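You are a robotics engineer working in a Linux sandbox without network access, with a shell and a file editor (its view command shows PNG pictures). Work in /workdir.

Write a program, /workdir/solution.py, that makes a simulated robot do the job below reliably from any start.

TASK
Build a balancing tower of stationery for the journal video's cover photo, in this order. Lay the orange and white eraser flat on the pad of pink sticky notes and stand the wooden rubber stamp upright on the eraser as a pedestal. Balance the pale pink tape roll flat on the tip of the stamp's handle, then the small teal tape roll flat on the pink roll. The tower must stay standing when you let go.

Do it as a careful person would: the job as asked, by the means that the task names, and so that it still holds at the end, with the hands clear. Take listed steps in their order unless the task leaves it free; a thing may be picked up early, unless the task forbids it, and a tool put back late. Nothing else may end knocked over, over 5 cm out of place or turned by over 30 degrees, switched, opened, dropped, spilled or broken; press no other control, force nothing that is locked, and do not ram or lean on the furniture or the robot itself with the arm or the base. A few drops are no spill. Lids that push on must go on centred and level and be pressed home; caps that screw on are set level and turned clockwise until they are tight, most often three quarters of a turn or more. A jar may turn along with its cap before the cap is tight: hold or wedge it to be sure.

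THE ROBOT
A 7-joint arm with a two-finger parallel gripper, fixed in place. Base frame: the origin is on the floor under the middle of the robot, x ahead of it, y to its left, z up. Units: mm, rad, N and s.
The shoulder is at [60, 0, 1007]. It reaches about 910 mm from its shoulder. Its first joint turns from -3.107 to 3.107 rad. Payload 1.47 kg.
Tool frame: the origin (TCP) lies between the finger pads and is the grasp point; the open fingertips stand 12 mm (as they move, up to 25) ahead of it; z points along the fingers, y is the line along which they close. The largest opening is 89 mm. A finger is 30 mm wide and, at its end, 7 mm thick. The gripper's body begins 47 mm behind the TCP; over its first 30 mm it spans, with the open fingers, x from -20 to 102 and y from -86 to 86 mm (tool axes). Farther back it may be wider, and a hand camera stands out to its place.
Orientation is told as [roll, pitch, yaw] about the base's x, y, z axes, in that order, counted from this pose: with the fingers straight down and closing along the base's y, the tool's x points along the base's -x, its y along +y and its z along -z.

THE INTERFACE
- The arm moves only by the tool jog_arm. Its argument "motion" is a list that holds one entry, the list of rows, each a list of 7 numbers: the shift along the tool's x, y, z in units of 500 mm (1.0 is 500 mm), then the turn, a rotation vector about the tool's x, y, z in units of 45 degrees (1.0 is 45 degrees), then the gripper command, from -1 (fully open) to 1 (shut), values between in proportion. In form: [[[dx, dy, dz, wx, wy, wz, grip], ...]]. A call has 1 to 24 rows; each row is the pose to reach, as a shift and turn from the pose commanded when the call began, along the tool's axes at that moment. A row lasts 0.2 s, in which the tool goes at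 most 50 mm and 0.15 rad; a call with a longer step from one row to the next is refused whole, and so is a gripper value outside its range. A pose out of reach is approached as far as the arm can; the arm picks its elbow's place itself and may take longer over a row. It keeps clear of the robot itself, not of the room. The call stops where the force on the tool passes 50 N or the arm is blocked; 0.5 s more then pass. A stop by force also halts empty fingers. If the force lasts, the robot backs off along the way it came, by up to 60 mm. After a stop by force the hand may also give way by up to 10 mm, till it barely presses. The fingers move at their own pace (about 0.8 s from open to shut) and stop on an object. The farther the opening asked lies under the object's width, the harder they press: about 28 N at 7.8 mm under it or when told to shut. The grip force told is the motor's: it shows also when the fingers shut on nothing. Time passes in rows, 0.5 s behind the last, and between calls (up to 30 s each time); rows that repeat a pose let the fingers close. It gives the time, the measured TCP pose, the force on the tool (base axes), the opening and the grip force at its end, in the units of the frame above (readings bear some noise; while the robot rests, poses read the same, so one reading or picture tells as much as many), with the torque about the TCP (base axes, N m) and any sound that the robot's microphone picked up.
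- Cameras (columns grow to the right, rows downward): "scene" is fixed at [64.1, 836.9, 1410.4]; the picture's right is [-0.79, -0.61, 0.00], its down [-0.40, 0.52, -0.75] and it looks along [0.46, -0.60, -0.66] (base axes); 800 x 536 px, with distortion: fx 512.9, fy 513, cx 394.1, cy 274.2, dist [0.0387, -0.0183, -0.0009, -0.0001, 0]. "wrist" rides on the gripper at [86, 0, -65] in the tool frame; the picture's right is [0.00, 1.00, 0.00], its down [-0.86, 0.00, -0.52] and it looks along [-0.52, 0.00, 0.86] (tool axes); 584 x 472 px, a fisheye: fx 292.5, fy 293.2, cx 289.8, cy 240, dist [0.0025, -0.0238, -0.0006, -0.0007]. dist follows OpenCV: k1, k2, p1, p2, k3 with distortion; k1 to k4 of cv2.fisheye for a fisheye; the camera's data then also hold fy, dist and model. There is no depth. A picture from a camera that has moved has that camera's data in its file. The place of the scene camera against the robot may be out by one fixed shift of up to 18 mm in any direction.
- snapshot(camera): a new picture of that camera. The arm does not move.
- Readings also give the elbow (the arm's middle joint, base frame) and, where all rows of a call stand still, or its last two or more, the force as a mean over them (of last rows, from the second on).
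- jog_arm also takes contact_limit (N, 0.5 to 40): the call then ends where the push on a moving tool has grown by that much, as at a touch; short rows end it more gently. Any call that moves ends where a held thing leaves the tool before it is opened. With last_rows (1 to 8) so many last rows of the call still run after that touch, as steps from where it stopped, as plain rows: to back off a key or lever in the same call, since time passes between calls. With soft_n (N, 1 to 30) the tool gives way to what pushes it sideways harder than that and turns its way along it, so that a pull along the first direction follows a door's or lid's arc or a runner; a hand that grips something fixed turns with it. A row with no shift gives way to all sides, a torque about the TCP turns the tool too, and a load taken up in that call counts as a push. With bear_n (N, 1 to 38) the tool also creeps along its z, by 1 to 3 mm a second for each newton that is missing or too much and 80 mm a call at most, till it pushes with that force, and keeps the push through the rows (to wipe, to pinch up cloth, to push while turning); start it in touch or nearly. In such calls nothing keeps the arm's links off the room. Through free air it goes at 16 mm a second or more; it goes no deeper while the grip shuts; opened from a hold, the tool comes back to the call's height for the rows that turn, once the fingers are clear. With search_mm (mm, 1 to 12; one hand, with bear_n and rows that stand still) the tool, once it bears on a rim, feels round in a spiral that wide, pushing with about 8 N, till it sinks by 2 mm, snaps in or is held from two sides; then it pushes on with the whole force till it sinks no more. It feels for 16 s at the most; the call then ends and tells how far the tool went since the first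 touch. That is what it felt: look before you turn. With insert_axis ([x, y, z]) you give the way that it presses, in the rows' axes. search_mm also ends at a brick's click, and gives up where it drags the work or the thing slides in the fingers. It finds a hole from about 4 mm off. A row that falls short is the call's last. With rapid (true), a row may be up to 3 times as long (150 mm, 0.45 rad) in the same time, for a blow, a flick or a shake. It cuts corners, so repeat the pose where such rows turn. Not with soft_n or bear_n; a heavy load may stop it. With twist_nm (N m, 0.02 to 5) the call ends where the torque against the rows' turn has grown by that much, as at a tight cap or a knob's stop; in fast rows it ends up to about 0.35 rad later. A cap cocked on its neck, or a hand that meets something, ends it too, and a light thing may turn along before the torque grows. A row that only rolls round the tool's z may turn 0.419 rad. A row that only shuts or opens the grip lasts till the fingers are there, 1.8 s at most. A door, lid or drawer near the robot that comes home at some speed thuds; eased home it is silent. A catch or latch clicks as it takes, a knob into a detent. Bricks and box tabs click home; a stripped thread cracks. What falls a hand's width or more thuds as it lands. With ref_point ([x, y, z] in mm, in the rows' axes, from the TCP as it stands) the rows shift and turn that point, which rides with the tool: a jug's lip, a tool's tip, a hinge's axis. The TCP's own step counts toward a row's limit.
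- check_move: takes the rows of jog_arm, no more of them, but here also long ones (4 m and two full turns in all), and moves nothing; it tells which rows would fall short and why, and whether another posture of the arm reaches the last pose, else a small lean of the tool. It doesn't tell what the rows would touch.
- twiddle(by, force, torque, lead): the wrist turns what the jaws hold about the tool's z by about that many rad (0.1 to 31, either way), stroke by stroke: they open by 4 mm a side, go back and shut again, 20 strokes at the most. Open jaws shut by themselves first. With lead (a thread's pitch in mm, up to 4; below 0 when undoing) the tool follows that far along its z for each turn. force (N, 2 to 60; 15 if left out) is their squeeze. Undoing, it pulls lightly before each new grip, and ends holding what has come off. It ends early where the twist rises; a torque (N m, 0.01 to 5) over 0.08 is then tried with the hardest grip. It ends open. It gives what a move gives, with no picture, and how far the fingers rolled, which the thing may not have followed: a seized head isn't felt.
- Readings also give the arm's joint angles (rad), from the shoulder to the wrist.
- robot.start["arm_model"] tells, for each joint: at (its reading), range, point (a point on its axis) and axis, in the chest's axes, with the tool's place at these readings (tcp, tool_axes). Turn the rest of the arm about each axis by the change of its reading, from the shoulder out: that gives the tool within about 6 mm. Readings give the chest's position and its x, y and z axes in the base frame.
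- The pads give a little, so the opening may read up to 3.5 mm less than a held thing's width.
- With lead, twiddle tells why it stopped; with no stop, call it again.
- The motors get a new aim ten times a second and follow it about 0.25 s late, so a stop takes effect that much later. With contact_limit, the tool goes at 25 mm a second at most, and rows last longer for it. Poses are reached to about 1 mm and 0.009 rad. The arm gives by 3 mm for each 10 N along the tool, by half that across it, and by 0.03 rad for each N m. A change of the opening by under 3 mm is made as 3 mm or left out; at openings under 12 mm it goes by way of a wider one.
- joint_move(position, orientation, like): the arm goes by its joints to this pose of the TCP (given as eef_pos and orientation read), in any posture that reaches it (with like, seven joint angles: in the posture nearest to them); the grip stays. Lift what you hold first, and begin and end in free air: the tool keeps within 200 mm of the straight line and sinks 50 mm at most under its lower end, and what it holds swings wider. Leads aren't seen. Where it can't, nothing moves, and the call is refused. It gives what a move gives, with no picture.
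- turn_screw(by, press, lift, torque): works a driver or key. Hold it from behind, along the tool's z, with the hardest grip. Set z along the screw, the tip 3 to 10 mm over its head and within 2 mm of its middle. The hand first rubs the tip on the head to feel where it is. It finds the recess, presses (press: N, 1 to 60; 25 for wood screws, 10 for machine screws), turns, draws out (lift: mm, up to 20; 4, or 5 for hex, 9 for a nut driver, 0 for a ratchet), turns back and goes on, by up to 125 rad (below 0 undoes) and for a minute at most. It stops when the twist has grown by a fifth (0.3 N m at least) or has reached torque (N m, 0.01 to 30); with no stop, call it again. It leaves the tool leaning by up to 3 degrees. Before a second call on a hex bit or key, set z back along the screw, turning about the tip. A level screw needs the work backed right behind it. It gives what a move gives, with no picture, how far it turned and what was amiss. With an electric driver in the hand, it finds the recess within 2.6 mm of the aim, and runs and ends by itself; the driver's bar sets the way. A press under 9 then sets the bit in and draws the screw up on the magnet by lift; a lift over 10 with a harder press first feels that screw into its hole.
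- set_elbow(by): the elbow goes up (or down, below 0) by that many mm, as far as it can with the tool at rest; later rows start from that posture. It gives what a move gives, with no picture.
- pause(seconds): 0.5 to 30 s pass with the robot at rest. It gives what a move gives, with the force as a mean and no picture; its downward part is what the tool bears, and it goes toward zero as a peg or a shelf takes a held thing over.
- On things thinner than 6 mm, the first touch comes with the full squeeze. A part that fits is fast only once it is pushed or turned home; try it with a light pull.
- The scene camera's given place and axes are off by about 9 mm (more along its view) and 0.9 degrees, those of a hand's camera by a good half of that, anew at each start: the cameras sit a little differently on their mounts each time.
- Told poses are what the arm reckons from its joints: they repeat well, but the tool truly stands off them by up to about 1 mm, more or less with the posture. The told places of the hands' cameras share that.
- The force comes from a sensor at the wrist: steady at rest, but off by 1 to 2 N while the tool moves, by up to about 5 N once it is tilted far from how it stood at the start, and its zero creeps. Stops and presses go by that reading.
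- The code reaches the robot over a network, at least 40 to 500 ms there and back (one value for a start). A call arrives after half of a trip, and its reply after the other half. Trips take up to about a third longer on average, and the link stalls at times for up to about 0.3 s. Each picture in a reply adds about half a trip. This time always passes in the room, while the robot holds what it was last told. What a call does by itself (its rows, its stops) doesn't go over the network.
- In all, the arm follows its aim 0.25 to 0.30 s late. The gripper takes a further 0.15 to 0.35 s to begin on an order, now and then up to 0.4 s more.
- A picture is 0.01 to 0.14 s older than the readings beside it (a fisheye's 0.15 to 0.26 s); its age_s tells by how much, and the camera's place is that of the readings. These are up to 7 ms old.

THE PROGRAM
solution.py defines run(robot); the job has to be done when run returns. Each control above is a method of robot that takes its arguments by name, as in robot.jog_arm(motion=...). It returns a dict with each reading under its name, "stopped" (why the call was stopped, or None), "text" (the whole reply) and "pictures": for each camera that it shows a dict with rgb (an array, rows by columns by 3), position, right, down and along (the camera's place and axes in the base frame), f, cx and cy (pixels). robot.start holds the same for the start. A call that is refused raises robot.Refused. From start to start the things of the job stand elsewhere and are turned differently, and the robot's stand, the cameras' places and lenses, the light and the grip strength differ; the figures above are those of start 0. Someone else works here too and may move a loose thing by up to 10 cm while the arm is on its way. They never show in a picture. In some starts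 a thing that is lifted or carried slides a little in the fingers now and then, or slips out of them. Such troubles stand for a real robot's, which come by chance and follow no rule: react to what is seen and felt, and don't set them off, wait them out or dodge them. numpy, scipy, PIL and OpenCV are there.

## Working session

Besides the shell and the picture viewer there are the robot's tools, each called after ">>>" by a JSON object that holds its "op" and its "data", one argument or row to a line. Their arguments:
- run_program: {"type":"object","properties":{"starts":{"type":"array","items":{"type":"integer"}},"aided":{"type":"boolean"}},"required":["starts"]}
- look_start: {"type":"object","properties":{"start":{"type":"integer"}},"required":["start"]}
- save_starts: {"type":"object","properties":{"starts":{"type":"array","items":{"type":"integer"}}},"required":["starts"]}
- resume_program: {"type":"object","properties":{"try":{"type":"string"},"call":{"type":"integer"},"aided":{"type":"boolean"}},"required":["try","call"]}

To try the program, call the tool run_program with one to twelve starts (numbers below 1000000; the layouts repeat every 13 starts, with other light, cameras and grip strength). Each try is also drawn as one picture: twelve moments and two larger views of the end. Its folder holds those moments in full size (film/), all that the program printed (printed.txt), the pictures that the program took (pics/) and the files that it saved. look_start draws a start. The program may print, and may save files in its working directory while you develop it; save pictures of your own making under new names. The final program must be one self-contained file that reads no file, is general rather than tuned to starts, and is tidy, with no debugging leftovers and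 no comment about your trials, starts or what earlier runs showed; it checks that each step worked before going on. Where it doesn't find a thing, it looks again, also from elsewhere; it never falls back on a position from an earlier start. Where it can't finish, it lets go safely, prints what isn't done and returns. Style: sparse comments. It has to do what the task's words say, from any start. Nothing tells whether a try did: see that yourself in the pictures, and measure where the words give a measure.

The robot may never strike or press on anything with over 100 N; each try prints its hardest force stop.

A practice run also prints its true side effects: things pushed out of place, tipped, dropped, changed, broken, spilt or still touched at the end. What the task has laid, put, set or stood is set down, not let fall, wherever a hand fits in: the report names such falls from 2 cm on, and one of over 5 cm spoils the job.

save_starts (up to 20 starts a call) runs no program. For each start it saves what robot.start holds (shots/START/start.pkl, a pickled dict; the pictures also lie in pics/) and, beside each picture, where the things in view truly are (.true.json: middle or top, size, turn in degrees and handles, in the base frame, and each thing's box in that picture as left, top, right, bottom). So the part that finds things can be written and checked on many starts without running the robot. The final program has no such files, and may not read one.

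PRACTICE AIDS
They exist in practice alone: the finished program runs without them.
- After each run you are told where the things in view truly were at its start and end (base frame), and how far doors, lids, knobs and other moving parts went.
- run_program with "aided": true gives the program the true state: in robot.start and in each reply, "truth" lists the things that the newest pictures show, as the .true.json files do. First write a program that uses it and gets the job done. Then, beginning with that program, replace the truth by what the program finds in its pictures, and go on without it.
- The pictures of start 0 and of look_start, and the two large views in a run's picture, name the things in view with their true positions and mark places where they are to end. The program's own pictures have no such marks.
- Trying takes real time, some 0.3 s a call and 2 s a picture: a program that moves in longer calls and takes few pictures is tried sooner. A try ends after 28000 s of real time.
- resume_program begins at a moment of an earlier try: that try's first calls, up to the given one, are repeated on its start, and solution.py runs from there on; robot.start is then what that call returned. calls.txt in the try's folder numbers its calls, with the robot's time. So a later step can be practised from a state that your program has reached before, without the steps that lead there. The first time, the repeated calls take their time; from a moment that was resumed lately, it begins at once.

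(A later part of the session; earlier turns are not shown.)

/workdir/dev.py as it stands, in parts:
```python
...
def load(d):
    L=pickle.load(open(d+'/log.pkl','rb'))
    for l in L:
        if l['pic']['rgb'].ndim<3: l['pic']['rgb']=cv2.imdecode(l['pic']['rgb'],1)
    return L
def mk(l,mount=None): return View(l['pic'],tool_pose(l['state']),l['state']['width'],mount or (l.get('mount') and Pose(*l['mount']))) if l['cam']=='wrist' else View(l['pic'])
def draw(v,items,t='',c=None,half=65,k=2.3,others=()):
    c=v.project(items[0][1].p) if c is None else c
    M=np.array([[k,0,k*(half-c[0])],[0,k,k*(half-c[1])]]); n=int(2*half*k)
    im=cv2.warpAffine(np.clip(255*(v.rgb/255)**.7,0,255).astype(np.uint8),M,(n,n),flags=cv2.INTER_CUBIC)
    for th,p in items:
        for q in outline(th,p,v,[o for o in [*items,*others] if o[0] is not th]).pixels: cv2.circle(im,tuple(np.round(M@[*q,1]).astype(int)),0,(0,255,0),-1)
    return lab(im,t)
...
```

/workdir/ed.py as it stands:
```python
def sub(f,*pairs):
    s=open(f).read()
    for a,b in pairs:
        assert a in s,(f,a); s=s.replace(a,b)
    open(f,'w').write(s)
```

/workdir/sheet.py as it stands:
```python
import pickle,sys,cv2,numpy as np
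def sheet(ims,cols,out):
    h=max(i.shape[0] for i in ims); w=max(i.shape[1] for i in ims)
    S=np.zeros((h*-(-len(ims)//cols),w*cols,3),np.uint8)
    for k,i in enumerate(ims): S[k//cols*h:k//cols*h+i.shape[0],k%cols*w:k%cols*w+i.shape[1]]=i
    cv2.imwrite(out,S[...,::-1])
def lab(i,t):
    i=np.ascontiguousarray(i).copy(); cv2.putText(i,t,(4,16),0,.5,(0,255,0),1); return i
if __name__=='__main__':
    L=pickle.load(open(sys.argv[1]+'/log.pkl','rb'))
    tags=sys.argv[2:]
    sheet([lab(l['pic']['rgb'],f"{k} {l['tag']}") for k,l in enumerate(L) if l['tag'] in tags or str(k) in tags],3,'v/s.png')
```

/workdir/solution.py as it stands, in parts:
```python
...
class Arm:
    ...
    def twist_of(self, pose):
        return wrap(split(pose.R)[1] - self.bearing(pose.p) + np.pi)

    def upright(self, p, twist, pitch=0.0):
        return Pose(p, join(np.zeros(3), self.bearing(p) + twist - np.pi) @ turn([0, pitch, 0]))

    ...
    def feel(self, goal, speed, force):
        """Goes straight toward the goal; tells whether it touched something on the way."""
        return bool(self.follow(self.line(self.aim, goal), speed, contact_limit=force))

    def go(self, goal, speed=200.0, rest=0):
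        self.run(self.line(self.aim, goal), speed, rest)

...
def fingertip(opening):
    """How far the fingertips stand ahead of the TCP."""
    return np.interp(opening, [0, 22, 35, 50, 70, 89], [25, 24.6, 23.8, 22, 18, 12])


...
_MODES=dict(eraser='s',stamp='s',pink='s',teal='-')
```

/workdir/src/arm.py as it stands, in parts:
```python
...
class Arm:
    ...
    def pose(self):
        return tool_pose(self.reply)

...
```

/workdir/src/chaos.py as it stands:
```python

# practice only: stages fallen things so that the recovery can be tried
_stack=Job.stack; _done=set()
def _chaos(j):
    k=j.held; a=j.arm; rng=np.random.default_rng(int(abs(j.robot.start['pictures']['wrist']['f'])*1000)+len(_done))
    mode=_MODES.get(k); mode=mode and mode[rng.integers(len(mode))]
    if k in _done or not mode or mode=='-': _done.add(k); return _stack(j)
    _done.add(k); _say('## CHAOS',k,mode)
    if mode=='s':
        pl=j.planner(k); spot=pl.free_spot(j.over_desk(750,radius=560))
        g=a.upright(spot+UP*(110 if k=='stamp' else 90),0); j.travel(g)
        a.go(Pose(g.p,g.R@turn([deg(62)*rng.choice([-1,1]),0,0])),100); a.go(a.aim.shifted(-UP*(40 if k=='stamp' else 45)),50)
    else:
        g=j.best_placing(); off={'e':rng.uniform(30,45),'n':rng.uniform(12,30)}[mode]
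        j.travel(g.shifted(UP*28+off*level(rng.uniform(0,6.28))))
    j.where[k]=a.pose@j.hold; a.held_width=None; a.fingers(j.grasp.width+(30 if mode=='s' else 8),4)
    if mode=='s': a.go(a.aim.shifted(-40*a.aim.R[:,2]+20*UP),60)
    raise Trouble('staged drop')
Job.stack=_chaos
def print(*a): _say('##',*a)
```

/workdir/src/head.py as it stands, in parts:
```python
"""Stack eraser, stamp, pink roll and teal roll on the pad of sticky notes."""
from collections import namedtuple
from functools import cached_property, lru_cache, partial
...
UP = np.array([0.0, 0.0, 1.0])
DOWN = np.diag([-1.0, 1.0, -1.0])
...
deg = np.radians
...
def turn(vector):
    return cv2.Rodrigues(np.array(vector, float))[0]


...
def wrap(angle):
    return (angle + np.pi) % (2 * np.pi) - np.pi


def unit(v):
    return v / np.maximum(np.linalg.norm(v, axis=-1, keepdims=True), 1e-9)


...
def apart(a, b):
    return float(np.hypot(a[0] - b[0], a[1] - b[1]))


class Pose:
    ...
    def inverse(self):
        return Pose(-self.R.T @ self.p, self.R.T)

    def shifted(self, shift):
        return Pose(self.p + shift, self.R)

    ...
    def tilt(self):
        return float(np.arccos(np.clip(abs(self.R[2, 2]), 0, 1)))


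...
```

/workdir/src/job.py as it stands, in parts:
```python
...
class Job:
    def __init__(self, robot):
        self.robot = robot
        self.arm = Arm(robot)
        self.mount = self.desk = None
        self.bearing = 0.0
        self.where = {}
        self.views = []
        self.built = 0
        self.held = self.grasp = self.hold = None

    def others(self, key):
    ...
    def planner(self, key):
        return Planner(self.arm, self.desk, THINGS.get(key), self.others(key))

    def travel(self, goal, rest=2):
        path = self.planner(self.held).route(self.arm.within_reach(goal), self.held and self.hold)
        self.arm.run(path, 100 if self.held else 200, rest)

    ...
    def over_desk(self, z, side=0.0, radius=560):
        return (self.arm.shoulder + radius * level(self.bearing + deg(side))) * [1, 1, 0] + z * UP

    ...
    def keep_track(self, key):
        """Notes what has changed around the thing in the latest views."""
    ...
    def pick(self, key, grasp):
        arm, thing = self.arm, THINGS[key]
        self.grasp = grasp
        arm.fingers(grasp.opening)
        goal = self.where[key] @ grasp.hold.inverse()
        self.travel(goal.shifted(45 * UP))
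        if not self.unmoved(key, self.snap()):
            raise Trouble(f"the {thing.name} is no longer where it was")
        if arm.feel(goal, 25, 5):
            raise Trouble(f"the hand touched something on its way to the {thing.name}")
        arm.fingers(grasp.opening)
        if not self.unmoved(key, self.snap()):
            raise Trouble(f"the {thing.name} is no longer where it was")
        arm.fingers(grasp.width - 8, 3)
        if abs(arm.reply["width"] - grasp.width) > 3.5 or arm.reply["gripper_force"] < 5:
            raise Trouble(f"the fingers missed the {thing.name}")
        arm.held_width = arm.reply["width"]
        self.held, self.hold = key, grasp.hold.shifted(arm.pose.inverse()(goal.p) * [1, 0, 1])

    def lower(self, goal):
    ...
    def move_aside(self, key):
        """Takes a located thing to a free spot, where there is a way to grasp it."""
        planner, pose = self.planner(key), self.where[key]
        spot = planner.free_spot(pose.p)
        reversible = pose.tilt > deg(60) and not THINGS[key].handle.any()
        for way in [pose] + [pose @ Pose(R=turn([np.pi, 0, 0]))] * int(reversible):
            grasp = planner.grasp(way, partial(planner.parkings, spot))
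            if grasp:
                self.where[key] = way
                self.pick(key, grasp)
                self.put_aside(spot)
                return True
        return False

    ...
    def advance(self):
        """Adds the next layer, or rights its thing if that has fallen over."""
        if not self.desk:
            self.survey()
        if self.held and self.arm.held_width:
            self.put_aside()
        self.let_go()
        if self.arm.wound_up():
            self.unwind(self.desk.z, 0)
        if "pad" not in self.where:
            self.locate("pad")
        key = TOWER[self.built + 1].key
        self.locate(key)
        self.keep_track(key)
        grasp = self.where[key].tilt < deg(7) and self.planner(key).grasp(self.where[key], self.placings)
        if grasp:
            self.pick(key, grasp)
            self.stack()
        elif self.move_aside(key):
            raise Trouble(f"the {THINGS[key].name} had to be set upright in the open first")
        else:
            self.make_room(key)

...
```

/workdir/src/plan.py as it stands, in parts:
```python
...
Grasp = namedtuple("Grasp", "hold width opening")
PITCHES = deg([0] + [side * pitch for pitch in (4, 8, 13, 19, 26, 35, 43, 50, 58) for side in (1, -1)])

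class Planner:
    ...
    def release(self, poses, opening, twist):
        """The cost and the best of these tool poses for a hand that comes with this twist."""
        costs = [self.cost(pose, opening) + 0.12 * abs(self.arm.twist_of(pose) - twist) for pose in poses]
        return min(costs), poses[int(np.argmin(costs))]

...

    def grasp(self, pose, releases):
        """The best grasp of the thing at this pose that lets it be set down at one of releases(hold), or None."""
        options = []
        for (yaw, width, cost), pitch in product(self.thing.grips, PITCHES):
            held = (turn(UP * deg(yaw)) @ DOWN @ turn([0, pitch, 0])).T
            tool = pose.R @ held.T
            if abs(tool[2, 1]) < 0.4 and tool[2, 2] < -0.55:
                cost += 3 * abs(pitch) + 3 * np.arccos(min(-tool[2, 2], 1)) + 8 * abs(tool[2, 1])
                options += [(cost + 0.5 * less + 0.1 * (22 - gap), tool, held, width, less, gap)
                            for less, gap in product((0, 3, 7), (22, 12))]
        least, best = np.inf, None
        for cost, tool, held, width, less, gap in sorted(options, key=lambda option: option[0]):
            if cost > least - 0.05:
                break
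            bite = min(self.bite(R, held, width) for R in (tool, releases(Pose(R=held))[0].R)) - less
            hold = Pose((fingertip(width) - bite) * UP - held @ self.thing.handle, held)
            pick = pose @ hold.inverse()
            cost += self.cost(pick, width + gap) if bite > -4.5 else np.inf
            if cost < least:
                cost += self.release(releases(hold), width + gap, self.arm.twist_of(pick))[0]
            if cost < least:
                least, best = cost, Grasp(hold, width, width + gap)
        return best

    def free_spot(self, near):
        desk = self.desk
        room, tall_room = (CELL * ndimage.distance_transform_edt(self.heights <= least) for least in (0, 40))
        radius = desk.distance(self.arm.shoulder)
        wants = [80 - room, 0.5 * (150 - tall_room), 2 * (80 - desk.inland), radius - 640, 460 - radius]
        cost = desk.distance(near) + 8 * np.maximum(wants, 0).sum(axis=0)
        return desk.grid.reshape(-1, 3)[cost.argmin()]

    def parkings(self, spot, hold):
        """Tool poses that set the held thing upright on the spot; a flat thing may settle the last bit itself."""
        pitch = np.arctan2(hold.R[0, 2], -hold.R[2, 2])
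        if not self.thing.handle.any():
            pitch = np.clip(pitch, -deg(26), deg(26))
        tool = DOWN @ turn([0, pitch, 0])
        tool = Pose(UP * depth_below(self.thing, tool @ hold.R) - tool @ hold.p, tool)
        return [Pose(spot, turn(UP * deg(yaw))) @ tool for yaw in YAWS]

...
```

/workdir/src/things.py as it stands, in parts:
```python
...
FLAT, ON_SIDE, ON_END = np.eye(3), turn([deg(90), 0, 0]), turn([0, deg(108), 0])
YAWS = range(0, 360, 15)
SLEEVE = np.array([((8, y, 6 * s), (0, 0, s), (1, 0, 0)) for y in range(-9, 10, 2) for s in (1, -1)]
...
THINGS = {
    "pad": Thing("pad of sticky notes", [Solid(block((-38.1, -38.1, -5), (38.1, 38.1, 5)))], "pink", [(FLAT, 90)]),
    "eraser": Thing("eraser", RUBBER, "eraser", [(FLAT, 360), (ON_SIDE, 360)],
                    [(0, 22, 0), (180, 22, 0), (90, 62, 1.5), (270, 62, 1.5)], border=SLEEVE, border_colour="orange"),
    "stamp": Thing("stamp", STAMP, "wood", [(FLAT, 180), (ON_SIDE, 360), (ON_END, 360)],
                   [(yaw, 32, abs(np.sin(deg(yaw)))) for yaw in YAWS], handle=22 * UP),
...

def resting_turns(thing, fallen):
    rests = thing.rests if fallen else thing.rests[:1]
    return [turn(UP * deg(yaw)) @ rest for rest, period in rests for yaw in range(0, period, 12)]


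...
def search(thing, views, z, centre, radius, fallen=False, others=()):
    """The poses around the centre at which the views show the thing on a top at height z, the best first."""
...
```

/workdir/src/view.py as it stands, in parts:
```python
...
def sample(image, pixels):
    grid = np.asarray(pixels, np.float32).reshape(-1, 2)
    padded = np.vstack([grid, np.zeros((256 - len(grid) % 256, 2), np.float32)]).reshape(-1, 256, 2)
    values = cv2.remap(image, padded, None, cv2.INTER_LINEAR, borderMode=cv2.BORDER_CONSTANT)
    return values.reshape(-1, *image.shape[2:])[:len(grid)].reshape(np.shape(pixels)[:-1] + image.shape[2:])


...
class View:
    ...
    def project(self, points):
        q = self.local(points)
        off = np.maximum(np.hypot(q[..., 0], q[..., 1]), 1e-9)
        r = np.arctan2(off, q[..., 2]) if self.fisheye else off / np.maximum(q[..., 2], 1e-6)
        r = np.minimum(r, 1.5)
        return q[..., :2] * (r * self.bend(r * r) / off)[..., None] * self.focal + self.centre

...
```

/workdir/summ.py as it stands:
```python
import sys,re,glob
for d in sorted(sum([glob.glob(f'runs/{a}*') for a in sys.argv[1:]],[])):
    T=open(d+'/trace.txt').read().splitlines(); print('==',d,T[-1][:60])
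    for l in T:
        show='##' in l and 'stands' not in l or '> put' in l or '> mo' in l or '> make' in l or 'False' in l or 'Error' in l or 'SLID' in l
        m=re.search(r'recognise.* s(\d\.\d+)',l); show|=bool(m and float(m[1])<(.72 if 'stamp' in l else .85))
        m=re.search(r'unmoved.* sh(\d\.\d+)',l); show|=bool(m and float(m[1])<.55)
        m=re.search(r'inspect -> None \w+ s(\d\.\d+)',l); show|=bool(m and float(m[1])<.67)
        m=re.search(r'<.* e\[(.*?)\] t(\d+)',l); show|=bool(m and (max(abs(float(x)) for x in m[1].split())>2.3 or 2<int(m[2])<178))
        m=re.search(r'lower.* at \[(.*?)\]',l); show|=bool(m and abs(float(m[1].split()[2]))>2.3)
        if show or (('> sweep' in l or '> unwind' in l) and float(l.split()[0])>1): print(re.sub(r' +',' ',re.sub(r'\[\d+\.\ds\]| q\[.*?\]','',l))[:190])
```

>>> {"op": "run_program", "data": {
  "starts": [34,36],
  "aided": true
}}

```text
start 34: the program ran to its end; ended at 336 s after 189 calls; force stops 0; side effects: none; picture: runs/008_start34/film.png
truly, at the start (base frame, mm): eraser middle [404.0, 419.0, 756.0], turned -43.0 degrees; sticky notes middle [194.0, 569.0, 755.0], turned 47.0 degrees; rubber stamp middle [613.0, 381.0, 789.0], turned 84.0 degrees; washi tape roll middle [517.0, 274.0, 757.0], turned 1.0 degrees; washi tape roll middle [95.0, 684.0, 757.0], turned 111.0 degrees
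truly, at the end (base frame, mm): eraser middle [194.0, 567.0, 766.0], turned -133.0 degrees; sticky notes middle [194.0, 569.0, 755.0], turned 47.0 degrees; rubber stamp middle [194.0, 568.0, 811.0], turned 46.0 degrees; washi tape roll middle [194.0, 568.0, 850.0], turned 39.0 degrees; washi tape roll middle [194.0, 569.0, 865.0], turned 110.0 degrees; washi tape roll middle [296.0, 722.0, 757.0], turned -45.0 degrees; coral sunburst sticker middle [399.0, 760.0, 766.0], turned -45.0 degrees; striped planet sticker middle [418.0, 742.0, 766.0], turned -45.0 degrees; slim teal star sticker middle [422.0, 765.0, 766.0], turned -45.0 degrees; gold tassel middle [288.0, 847.0, 751.0], turned -25.0 degrees; cherry sticker middle [304.0, 878.0, 758.0], turned -49.0 degrees; sticker pack end flap middle [296.0, 884.0, 759.0], turned to -0.0 degrees (shut 0.0, open 178.0); sticker sheet fold middle [301.0, 888.0, 758.0], turned to 0.9 degrees (shut 0.0, open 70.0); macaron sticker middle [341.0, 878.0, 759.0], turned -46.0 degrees; cheesecake sticker middle [310.0, 901.0, 759.0], turned -49.0 degrees; sticker book cover middle [335.0, 894.0, 757.0], turned to -0.0 degrees (shut 0.0, open 175.0)
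truly, parts that move: october page turns from 0 (shut) to 178 (open) degrees: -0 at the start, -0 to -0 on the way, -0 at the end; blank page turns from 0 (shut) to 178 (open) degrees: -0 at the start, -0 to -0 on the way, -0 at the end; thermal printer design dial turns from -45 (shut) to 45 (open) degrees: -0 at the start, -0 to -0 on the way, -0 at the end; print key slides from 0 (shut) to 2 (open) mm: -0 at the start, -0 to -0 on the way, -0 at the end; thermal printer power switch slides from 0 (shut) to 10 (open) mm: 0 at the start, 0 to 0 on the way, 0 at the end; tracker page fold turns from 0 (shut) to 60 (open) degrees: 0 at the start, 0 to 0 on the way, 0 at the end; tracker page turns from 0 (shut) to 124 (open) degrees: -0.3 at the start, -0.3 to -0.3 on the way, -0.3 at the end; tracker page fold turns from 0 (shut) to 60 (open) degrees: -0.6 at the start, -0.6 to -0.6 on the way, -0.6 at the end

start 36: the program ran to its end; ended at 445 s after 226 calls; force stops 0; side effects: eraser tipped; picture: runs/008_start36/film.png
truly, at the start (base frame, mm): eraser middle [546.0, 277.0, 756.0], turned 22.0 degrees; sticky notes middle [319.0, 453.0, 755.0], turned -55.0 degrees; rubber stamp middle [670.0, 285.0, 789.0], turned 162.0 degrees; washi tape roll middle [787.0, 90.0, 757.0], turned 98.0 degrees; washi tape roll middle [284.0, 591.0, 757.0], turned -159.0 degrees
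truly, at the end (base frame, mm): eraser middle [318.0, 453.0, 766.0], turned 36.0 degrees; sticky notes middle [319.0, 453.0, 755.0], turned -55.0 degrees; rubber stamp middle [318.0, 453.0, 811.0], turned -144.0 degrees; washi tape roll middle [318.0, 453.0, 850.0], turned 171.0 degrees; washi tape roll middle [318.0, 454.0, 865.0], turned -160.0 degrees; washi tape roll middle [478.0, 540.0, 757.0], turned -45.0 degrees; striped planet sticker middle [418.0, 742.0, 766.0], turned -45.0 degrees; coral sunburst sticker middle [399.0, 760.0, 766.0], turned -45.0 degrees; slim teal star sticker middle [422.0, 765.0, 766.0], turned -45.0 degrees; purple-ink brush pen middle [591.0, 651.0, 761.0], turned 44.0 degrees; magenta gel pen cap middle [675.0, 680.0, 885.0], turned 112.0 degrees; october page middle [548.0, 732.0, 757.0], turned to -0.0 degrees (shut 0.0, open 178.0); blank page middle [548.0, 732.0, 756.0], turned to -0.0 degrees (shut 0.0, open 178.0); bullet journal middle [548.0, 732.0, 753.0], turned -45.0 degrees; purple pen cap middle [681.0, 523.0, 755.0], turned 77.0 degrees
truly, parts that move: thermal printer design dial turns from -45 (shut) to 45 (open) degrees: -0 at the start, -0 to -0 on the way, -0 at the end; print key slides from 0 (shut) to 2 (open) mm: -0 at the start, -0 to -0 on the way, -0 at the end; thermal printer power switch slides from 0 (shut) to 10 (open) mm: 0 at the start, 0 to 0 on the way, 0 at the end; october page turns from 0 (shut) to 178 (open) degrees: -0 at the start, -0 to -0 on the way, -0 at the end; tracker page turns from 0 (shut) to 124 (open) degrees: -0.3 at the start, -0.3 to -0.3 on the way, -0.3 at the end; tracker page fold turns from 0 (shut) to 60 (open) degrees: 0 at the start, 0 to 0 on the way, 0 at the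 end; blank page turns from 0 (shut) to 178 (open) degrees: -0 at the start, -0 to -0 on the way, -0 at the end; tracker page fold turns from 0 (shut) to 60 (open) degrees: 0 at the start, 0 to 0 on the way, 0 at the end
```

```bash
cd /workdir && python3 summ.py 008
```

```text
== runs/008_start34  336.0 end
 47.7 recognise stamp [613.4 381. 788.3] -> [612.4 381.1 788.3] y85 t0.0 s0.42 <rubber e[-0.6 0.1 -0.7] t0> 
 47.7 recognise pink [517.2 273.5 756.8] -> [517.2 273.5 756.8] y3 t0.0 s0.48 <washi e[ 0.2 -0.5 -0.7] t0> 
 61.0 ## CHAOS eraser s
 74.1 ## Beginning the step anew: staged drop.
 143.5 ## CHAOS stamp s
 155.4 ## Beginning the step anew: staged drop.
 230.8 ## CHAOS pink s
 242.9 ## Beginning the step anew: staged drop.
== runs/008_start36  444.6 end
 56.8 unmoved eraser v12 -> False d[-1.8 -0.3 -0. ] n73 sh0.07 ag0.00 <eraser e[-54.8 -53.3 0.4] t0> 
 56.8 ## Beginning the step anew: the eraser is no longer where it was.
 88.4 ## CHAOS eraser s
 101.4 ## Beginning the step anew: staged drop.
 178.4 ## CHAOS stamp s
 191.8 ## Beginning the step anew: staged drop.
 205.0 recognise stamp [515.2 328.3 847.3] -> [487.9 372.2 766.3] y39 t90.0 s0.83 <rubber e[-0.1 0.2 0.8] t89> 
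 213.5 recognise stamp [487.9 372.2 766.3] -> [488.1 372.3 766.3] y40 t90.0 s0.79 <rubber e[0.1 0.3 0.8] t89> 
 213.5 > move_aside stamp
 221.9 unmoved stamp v35 -> True d[ 0.3 -0.5 -0. ] n122 sh0.81 ag0.74 <rubber e[0.1 0.3 0.8] t89> 
 226.0 unmoved stamp v36 -> True d[ 0.3 -0.5 -0. ] n119 sh0.83 ag0.73 <rubber e[0.1 0.3 0.8] t89> 
 229.0 > put_aside [487.1 372.6 750.3]
 247.5 ## Beginning the step anew: the stamp had to be set upright in the open first.
 318.6 ## CHAOS pink s
 335.1 ## Beginning the step anew: staged drop.
```

```bash
cd /workdir && grep -h inspect runs/008_*/trace.txt | cut -c1-170; cat > t.py <<'E'
from dev import *
ims=[]
L=load('runs/008_start36')
for i,l in enumerate(L):
    t=[t for t in l['truth'] if t['name']=='eraser']
    if l['cam']=='wrist' and t and apart(t[0]['centre'],l['state']['eef_pos'])<15 and l['state']['eef_pos'][2]<830:
        v=mk(l); ims.append(draw(v,[],f"{i} tilt {t[0]['tilt']}",c=v.project(np.array(t[0]['centre'])),half=75,k=2.6))
sheet(ims,4,'v/s.png')
E
python3 t.py
```

```text
 123.0 inspect -> None eraser s0.79 off[-0.3 -2.  11. ] raised[-0.3 -0.6 -1.7] loose t5.5 s0.86 <eraser e[ 0.3  0.1 -0.7] t0> [0.5s]
 212.4 inspect -> None stamp s0.92 off[ 0.2  0.9 45. ] raised[-0.  -0.  -0.2] loose t0.4 s0.92 <rubber e[ 0.5 -0.  -0.7] t0> [0.6s]
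 292.7 inspect -> None pink s0.95 off[ 0.6  0.6 39. ] raised[-0.   0.1  0.2] loose t1.9 s0.95 <washi  e[ 1.1  0.6 -0.7] t2> [0.7s]
 333.4 inspect -> None teal s0.95 off[-0.6 -0.1 15. ] raised[0.  0.2 0.3] loose t2.4 s0.94 <washi  e[ 0.5 -0.5 -0.7] t1> [0.6s]
 156.7 inspect -> None eraser s0.77 off[-0.4  0.1 11. ] raised[-0.  -0.1 -0.4] loose t4.4 s0.77 <eraser e[0.3 0.4 0.3] t180> [0.5s]
 296.8 inspect -> None stamp s0.84 off[-0.6 -0.2 45. ] raised[-0.  -0.1 -0.2] loose t0.5 s0.85 <rubber e[-0.2  0.2  0.3] t0> [0.7s]
 395.5 inspect -> None pink s0.94 off[ 0.2  0.  39. ] raised[0.2 0.1 0.5] loose t0.7 s0.95 <washi  e[-0.1  0.2  0.3] t0> [0.7s]
 441.5 inspect -> None teal s0.97 off[ 0.3  0.2 15. ] raised[-0.   0.1  0.3] loose t0.7 s0.97 <washi  e[ 0.2 -0.6  0.3] t0> [0.5s]
```

View /workdir/v/s.png

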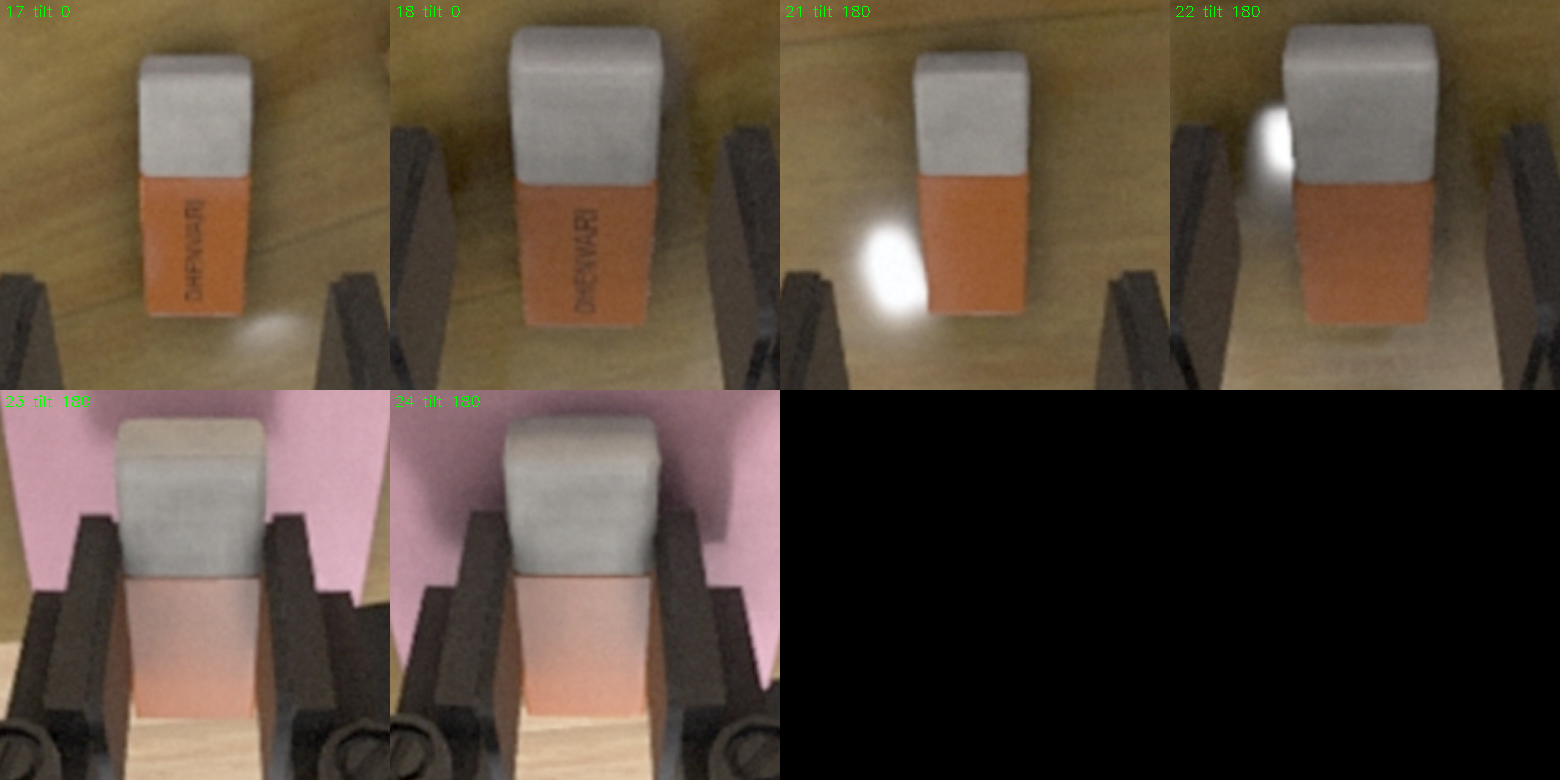

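```bash
cd /workdir
cat > t.py <<'E'
from dev import *
def lettering(pose, view):
    face = pose([[(x, y, 6.1) for x in range(-25, 3)] for y in range(-7, 8)])
    red = np.log(sample(view.rgb, view.project(face))[..., 0] + 5).mean(axis=1)
    return min(red[:4].max(), red[-4:].max()) - red[5:10].min()
th=THINGS['eraser']; cal=pickle.load(open('cal.pkl','rb')); ims=[]
for d in sorted(glob.glob('runs/00[34678]_*')):
    L=load(d); s=''
    for i,l in enumerate(L):
        t=[t for t in l['truth'] if t['name']=='eraser']; st=[t for t in l['truth'] if t['name']=='rubber stamp']
        if l['cam']!='wrist' or not t or apart(t[0]['centre'],l['state']['eef_pos'])>50 or not 860<l['state']['eef_pos'][2]<960 or l['state']['width']<80: continue
        if st and apart(st[0]['centre'],t[0]['centre'])<20: continue
        v=mk(l,Pose(*cal[d][:2]) if d in cal else None); F=search(th,[v],t[0]['foot_top_z'][0],np.array(t[0]['centre']),50,True)
        if not F: s+=' none'; continue
        p=F[0].pose; s+=f" {lettering(p,v):.3f}"+(f"(t{t[0]['tilt']} {lettering(p@Pose(R=turn([np.pi,0,0])),v):.3f} {unit(v.pose.p-p.p)@p.R[:,2]:.2f})" if t[0]['tilt']>3 else '')
    print(d[5:],s)
for d in ('runs/008_start36','runs/007_start26','runs/007_start31'):
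  L=load(d)
  for k in('pink','teal'):
    l=[l for l in L if not l['held'] and k in l['where'] and apart(l['where'][k][0],l['state']['eef_pos'])<15 and l['state']['eef_pos'][2]<790][0]; v=mk(l)
    ims.append(draw(v,[],k,c=v.project(l['where'][k][0]),half=55,k=2.3))
sheet(ims,6,'v/s.png')
E
python3 t.py
```

```text
003_start0  0.330
003_start7  0.325
004_start10  0.286
004_start11  0.308
004_start12  0.299
004_start14  0.278
004_start15  0.311
004_start2  0.352
004_start3  0.263
004_start4  0.295
004_start5  0.274
004_start6  0.193
004_start8  0.266
004_start9  0.316
006_start2  0.309 0.344 0.364 0.309 0.342 0.303 0.309 0.333 0.300 0.288 0.329 0.336
007_start26  0.317 0.276 0.282 0.331
007_start27  0.273 0.297 0.255 0.147
007_start29  0.290 0.236 0.287 -0.224
007_start30  0.299 0.255 0.283 0.277 0.230 0.273
007_start31  0.284 0.151 0.252 0.289
007_start33  0.298 0.295 0.314 0.291
008_start34  0.315 0.238 0.281 0.323 0.243 0.324
008_start36  0.264 0.322 0.299 0.171 0.311 -0.005(t180 -0.017 0.91) 0.003(t180 -0.074 0.86) -0.006(t180 -0.004 0.90) -0.006(t180 0.002 0.89)
```

View /workdir/v/s.png

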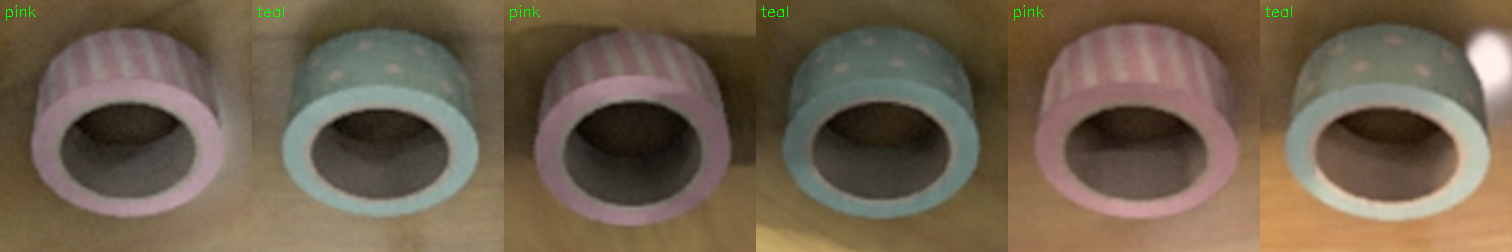

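```bash
cd /workdir && python3 - <<'E'
from ed import sub
sub('src/head.py',("np.clip(abs(self.R[2, 2]), 0, 1)","np.clip(self.R[2, 2], -1, 1)"),("import namedtuple","import Counter, namedtuple"))
sub('src/things.py',("YAWS = range","TURNED_OVER = Pose(R=turn([np.pi, 0, 0]))\nYAWS = range"),
('''def resting_turns(''','''def lettered_side_up(pose, views):
    """The eraser's pose with its z coming out of the face that bears the lettering."""
    sleeve = [[(x, y, 6.1) for x in range(-25, 3)] for y in range(-7, 8)]
    votes = 0
    for view in views:
        facing = unit(view.pose.p - pose.p) @ pose.R[:, 2]
        face = (pose if facing > 0 else pose @ TURNED_OVER)(sleeve)
        red = np.log(sample(view.rgb, view.project(face))[..., 0] + 5).mean(axis=1)
        ink = min(red[:4].max(), red[-4:].max()) - red[5:10].min()
        if abs(facing) > 0.15 and ink > -0.1:
            votes += facing * (ink - 0.05)
    return pose if votes >= 0 else pose @ TURNED_OVER


def resting_turns('''))
s=open('src/plan.py').read()
a=s.index("    def grasp("); b=s.index("    def free_spot(")
s=s[:a]+'''    def approaches(self, pose):
        """Ways to set the fingers on the thing: cost, the thing's orientation in the tool frame, and its width."""
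        widest = max(width for _, width, _ in self.thing.grips)
        for (yaw, width, cost), lean in product(self.thing.grips, LEANS):
            square = turn(UP * deg(yaw)) @ DOWN
            down = -pose.R[2] @ square
            pitch = wrap(np.arctan2(down[0], down[2]) + lean)
            if abs(down[1]) > 0.4 or (pose.tilt > deg(45) and (abs(pitch) > pose.tilt - deg(20) or width < widest)):
                continue
            cost += 3 * abs(pitch) + 3 * abs(lean) + 8 * abs(down[1])
            if pose.tilt > deg(45):
                cost += abs(abs(lean) - deg(40))
            yield cost, (square @ turn([0, pitch, 0])).T, width

    def grasp(self, pose, releases):
        """The best grasp of the thing at this pose that lets it be set down at one of releases(hold), or None."""
        options = [(cost + 0.5 * less + 0.1 * (22 - gap), held, width, less, gap)
                   for (cost, held, width), less, gap in product(self.approaches(pose), (0, 3, 7), (22, 12))]
        least, best = np.inf, None
        for cost, held, width, less, gap in sorted(options, key=lambda option: option[0]):
            if cost > least - 0.05:
                break
            tools = (pose.R @ held.T, releases(Pose(R=held))[0].R)
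            bite = min(self.bite(tool, held, width) for tool in tools) - less
            if bite < -6 or tools[1][2, 2] > -0.5:
                continue
            hold = Pose((fingertip(width) - bite) * UP - held @ self.thing.handle, held)
            pick = pose @ hold.inverse()
            cost += self.cost(pick, width + gap)
            if cost < least:
                cost += self.release(releases(hold), width + gap, self.arm.twist_of(pick))[0]
            if cost < least:
                least, best = cost, Grasp(hold, width, width + gap)
        return best

'''+s[b:]
open('src/plan.py','w').write(s)
sub('src/plan.py',("PITCHES = deg([0] + [side * pitch for pitch in (4, 8, 13, 19, 26, 35, 43, 50, 58) for side in (1, -1)])","LEANS = deg([0] + [side * lean for lean in (4, 8, 13, 19, 25, 30, 36, 43, 50, 56) for side in (1, -1)])"),
('''        """Tool poses that set the held thing upright on the spot; a flat thing may settle the last bit itself."""
''','''        """Tool poses that right the held thing on the spot.

        A flat thing settles the last bit by itself; from upside down it comes onto its side first.
        """
'''),
('''            pitch = np.clip(pitch, -deg(26), deg(26))
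''','''            pitch = np.sign(pitch) * np.interp(abs(pitch), deg([0, 22, 52, 80, 127, 180]), deg([0, 22, 22, 50, 22, 75]))
'''))
sub('src/job.py',("        self.built = 0\n","        self.built = 0\n        self.picks = Counter()\n"),
("        arm.held_width = arm.reply[\"width\"]\n","        arm.held_width = arm.reply[\"width\"]\n        self.picks[key] += 1\n"),
('''        reversible = pose.tilt > deg(60) and not THINGS[key].handle.any()
        for way in [pose] + [pose @ Pose(R=turn([np.pi, 0, 0]))] * int(reversible):
''','''        either_way = deg(60) < pose.tilt < deg(120) and not THINGS[key].handle.any()
        for way in (pose, pose @ TURNED_OVER) if either_way else (pose,):
'''),
('''        self.keep_track(key)
        grasp =''','''        self.keep_track(key)
        if key == "eraser" and 0 < self.picks[key] < 9:
            self.where[key] = lettered_side_up(self.where[key], self.views)
        grasp ='''))
s=open('src/chaos.py').read()
a=s.index("    if mode=='s':"); b=s.index("    else:")
s=s[:a]+'''    if mode in 'sf':
        pl=j.planner(k); spot=pl.free_spot(j.over_desk(750,radius=560))
        g=a.upright(spot+UP*(100 if k=='stamp' else 80),0); j.travel(g)
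        R=g.R@(turn([deg(50)*rng.choice([-1,1]),0,0]) if k=='stamp' else turn([0,-deg(72),0]))
        a.go(Pose(g.p,R),100); a.feel(a.aim.shifted(-UP*(30 if k=='stamp' else 80 if mode=='s' else 25)),15,2)
'''+s[b:]
s=s.replace("30 if mode=='s' else 8","24 if mode in 'sf' else 8").replace("if mode=='s': a.go(a.aim.shifted(-40","if mode in 'sf': a.go(a.aim.shifted(-40")
s+='''_grips=list(THINGS['eraser'].grips); _adv=Job.advance
def _a(j):
    THINGS['eraser'].grips[:]=_grips[2:] if 'eraser' not in _done and _MODES['eraser'][0] in 'sf' else _grips
    return _adv(j)
Job.advance=_a
'''
open('src/chaos.py','w').write(s)
sub('summ.py',("show|=bool(m and float(m[1])<(.72 if 'stamp' in l else .85))","show|=bool(m and not .38<float(m[1])<.5 and float(m[1])<(.72 if 'stamp' in l else .85))"),("2<int(m[2])<178","2<int(m[2]) and 'unmoved' not in l"),("and 'stands' not in l","and 'stands' not in l and 'staged' not in l and 'open first' not in l"),(" or '> put' in l",""))
E
./build.sh devtail chaos; echo "_MODES=dict(eraser='sf',stamp='s',pink='s',teal='f')" >> solution.py
```

```text
1418 solution.py
```

>>> {"op": "run_program", "data": {
  "starts": [35,37,38],
  "aided": true
}}

```text
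start 35: the program ran to its end; ended at 511 s after 239 calls; force stops 0; side effects: none; picture: runs/009_start35/film.png
truly, at the start (base frame, mm): eraser middle [371.0, 387.0, 756.0], turned 78.0 degrees; sticky notes middle [317.0, 605.0, 755.0], turned 53.0 degrees; rubber stamp middle [426.0, 460.0, 789.0], turned -118.0 degrees; washi tape roll middle [614.0, 414.0, 757.0], turned -64.0 degrees; washi tape roll middle [404.0, 646.0, 757.0], turned 29.0 degrees
truly, at the end (base frame, mm): eraser middle [317.0, 604.0, 766.0], turned 142.0 degrees; sticky notes middle [317.0, 605.0, 755.0], turned 53.0 degrees; rubber stamp middle [317.0, 605.0, 811.0], turned -38.0 degrees; washi tape roll middle [318.0, 606.0, 850.0], turned -36.0 degrees; washi tape roll middle [320.0, 606.0, 865.0], turned -1.0 degrees; washi tape roll middle [257.0, 762.0, 757.0], turned -45.0 degrees; striped planet sticker middle [383.0, 778.0, 766.0], turned -45.0 degrees; coral sunburst sticker middle [364.0, 795.0, 766.0], turned -45.0 degrees; slim teal star sticker middle [387.0, 801.0, 766.0], turned -45.0 degrees; tracker page fold middle [452.0, 829.0, 764.0], turned to 0.0 degrees (shut 0.0, open 60.0); october page middle [513.0, 767.0, 757.0], turned to -0.0 degrees (shut 0.0, open 178.0); purple-ink brush pen middle [556.0, 686.0, 761.0], turned 44.0 degrees; tracker page middle [460.0, 821.0, 761.0], turned to -0.3 degrees (shut 0.0, open 124.0); bullet journal middle [513.0, 767.0, 753.0], turned -45.0 degrees; magenta gel pen cap middle [640.0, 715.0, 885.0], turned 112.0 degrees; tracker page fold middle [434.0, 846.0, 766.0], turned to -0.6 degrees (shut 0.0, open 60.0)
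truly, parts that move: thermal printer design dial turns from -45 (shut) to 45 (open) degrees: -0 at the start, -0 to -0 on the way, -0 at the end; october page turns from 0 (shut) to 178 (open) degrees: -0 at the start, -0 to -0 on the way, -0 at the end; blank page turns from 0 (shut) to 178 (open) degrees: -0 at the start, -0 to -0 on the way, -0 at the end; print key slides from 0 (shut) to 2 (open) mm: -0 at the start, -0 to -0 on the way, -0 at the end; thermal printer power switch slides from 0 (shut) to 10 (open) mm: 0 at the start, 0 to 0 on the way, 0 at the end; tracker page turns from 0 (shut) to 124 (open) degrees: -0.3 at the start, -0.3 to -0.3 on the way, -0.3 at the end; tracker page fold turns from 0 (shut) to 60 (open) degrees: 0 at the start, 0 to 0 on the way, 0 at the end; tracker page fold turns from 0 (shut) to 60 (open) degrees: 0 at the start, 0 to 0 on the way, 0 at the end

start 37: the program ran to its end; ended at 481 s after 222 calls; force stops 0; side effects: none; picture: runs/009_start37/film.png
truly, at the start (base frame, mm): eraser middle [366.0, 238.0, 756.0], turned 123.0 degrees; sticky notes middle [346.0, 439.0, 755.0], turned -52.0 degrees; rubber stamp middle [520.0, 92.0, 789.0], turned 34.0 degrees; washi tape roll middle [645.0, 178.0, 757.0], turned 130.0 degrees; washi tape roll middle [143.0, 648.0, 757.0], turned -140.0 degrees; washi tape roll middle [298.0, 508.0, 757.0], turned -45.0 degrees; gold tassel middle [288.0, 635.0, 751.0], turned -25.0 degrees; coral sunburst sticker middle [399.0, 547.0, 766.0], turned -45.0 degrees; striped planet sticker middle [419.0, 530.0, 766.0], turned -45.0 degrees; sticker pack end flap middle [297.0, 672.0, 759.0], turned to -0.0 degrees (shut 0.0, open 178.0); sticker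 sheet fold middle [301.0, 676.0, 758.0], turned to 0.9 degrees (shut 0.0, open 70.0)
truly, at the end (base frame, mm): eraser middle [346.0, 441.0, 766.0], turned -142.0 degrees; sticky notes middle [346.0, 439.0, 755.0], turned -52.0 degrees; rubber stamp middle [347.0, 441.0, 811.0], turned 38.0 degrees; washi tape roll middle [347.0, 441.0, 850.0], turned -171.0 degrees; washi tape roll middle [349.0, 440.0, 865.0], turned -154.0 degrees; washi tape roll middle [298.0, 508.0, 757.0], turned -45.0 degrees; striped planet sticker middle [419.0, 530.0, 766.0], turned -45.0 degrees; coral sunburst sticker middle [399.0, 547.0, 766.0], turned -45.0 degrees; slim teal star sticker middle [422.0, 553.0, 766.0], turned -45.0 degrees; tracker page fold middle [487.0, 581.0, 764.0], turned to 0.0 degrees (shut 0.0, open 60.0); tracker page fold middle [470.0, 599.0, 766.0], turned to -0.6 degrees (shut 0.0, open 60.0); tracker page middle [495.0, 573.0, 761.0], turned to -0.3 degrees (shut 0.0, open 124.0); tracker page fold middle [441.0, 627.0, 763.0], turned to 0.8 degrees (shut 0.0, open 60.0); gold tassel middle [288.0, 635.0, 751.0], turned -25.0 degrees; journal cover middle [447.0, 621.0, 753.0], turned to -0.0 degrees (shut 179.0, open 0.0); october page middle [548.0, 519.0, 757.0], turned to -0.0 degrees (shut 0.0, open 178.0)
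truly, parts that move: sticker pack end flap turns from 0 (shut) to 178 (open) degrees: -0 at the start, -0 to -0 on the way, -0 at the end; sticker sheet fold turns from 0 (shut) to 70 (open) degrees: 0.9 at the start, 0.9 to 0.9 on the way, 0.9 at the end; tracker page fold turns from 0 (shut) to 60 (open) degrees: 0 at the start, 0 to 0 on the way, 0 at the end; october page turns from 0 (shut) to 178 (open) degrees: -0 at the start, -0 to -0 on the way, -0 at the end; tracker page turns from 0 (shut) to 124 (open) degrees: -0.3 at the start, -0.3 to -0.3 on the way, -0.3 at the end; tracker page fold turns from 0 (shut) to 60 (open) degrees: -0.6 at the start, -0.6 to -0.6 on the way, -0.6 at the end; tracker page fold turns from 0 (shut) to 60 (open) degrees: 0.8 at the start, 0.8 to 0.8 on the way, 0.8 at the end; journal cover turns from 179 (shut) to 0 (open) degrees: -0 at the start, -0 to -0 on the way, -0 at the end

start 38: the program ran to its end; ended at 1233 s after 717 calls; force stops 0; side effects: none; picture: runs/009_start38/film.png
truly, at the start (base frame, mm): eraser middle [596.0, 244.0, 756.0], turned -177.0 degrees; sticky notes middle [312.0, 612.0, 755.0], turned 6.0 degrees; rubber stamp middle [452.0, 246.0, 789.0], turned -68.0 degrees; washi tape roll middle [511.0, 183.0, 757.0], turned 69.0 degrees; washi tape roll middle [474.0, 489.0, 757.0], turned -61.0 degrees; washi tape roll middle [361.0, 531.0, 757.0], turned -45.0 degrees; purple pen cap middle [645.0, 488.0, 755.0], turned 77.0 degrees; pencil middle [714.0, 432.0, 754.0], turned 33.0 degrees
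truly, at the end (base frame, mm): eraser middle [312.0, 612.0, 766.0], turned 96.0 degrees; sticky notes middle [312.0, 613.0, 755.0], turned 6.0 degrees; rubber stamp middle [452.0, 246.0, 789.0], turned -68.0 degrees; washi tape roll middle [511.0, 183.0, 757.0], turned 69.0 degrees; washi tape roll middle [474.0, 489.0, 757.0], turned -61.0 degrees; washi tape roll middle [361.0, 531.0, 757.0], turned -45.0 degrees; striped planet sticker middle [383.0, 707.0, 766.0], turned -45.0 degrees; coral sunburst sticker middle [364.0, 724.0, 766.0], turned -45.0 degrees; slim teal star sticker middle [387.0, 730.0, 766.0], turned -45.0 degrees; tracker page fold middle [451.0, 758.0, 764.0], turned to 0.0 degrees (shut 0.0, open 60.0); tracker page fold middle [434.0, 776.0, 766.0], turned to -0.6 degrees (shut 0.0, open 60.0); tracker page middle [460.0, 750.0, 761.0], turned to -0.3 degrees (shut 0.0, open 124.0); tracker page fold middle [406.0, 804.0, 763.0], turned to 0.8 degrees (shut 0.0, open 60.0); gold tassel middle [253.0, 812.0, 751.0], turned -25.0 degrees; journal cover middle [411.0, 798.0, 753.0], turned to -0.0 degrees (shut 179.0, open 0.0); october page middle [513.0, 696.0, 757.0], turned to -0.0 degrees (shut 0.0, open 178.0)
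truly, parts that move: october page turns from 0 (shut) to 178 (open) degrees: -0 at the start, -0 to -0 on the way, -0 at the end; thermal printer design dial turns from -45 (shut) to 45 (open) degrees: -0 at the start, -0 to -0 on the way, -0 at the end; thermal printer lid turns from 0 (shut) to 105 (open) degrees: -0 at the start, -0 to -0 on the way, -0 at the end; print key slides from 0 (shut) to 2 (open) mm: -0 at the start, -0 to -0 on the way, -0 at the end; thermal printer power switch slides from 0 (shut) to 10 (open) mm: 0 at the start, 0 to 0 on the way, 0 at the end; blank page turns from 0 (shut) to 178 (open) degrees: -0 at the start, -0 to -0 on the way, -0 at the end; tracker page turns from 0 (shut) to 124 (open) degrees: -0.3 at the start, -0.3 to -0.3 on the way, -0.3 at the end; tracker page fold turns from 0 (shut) to 60 (open) degrees: 0 at the start, 0 to 0 on the way, 0 at the end
```

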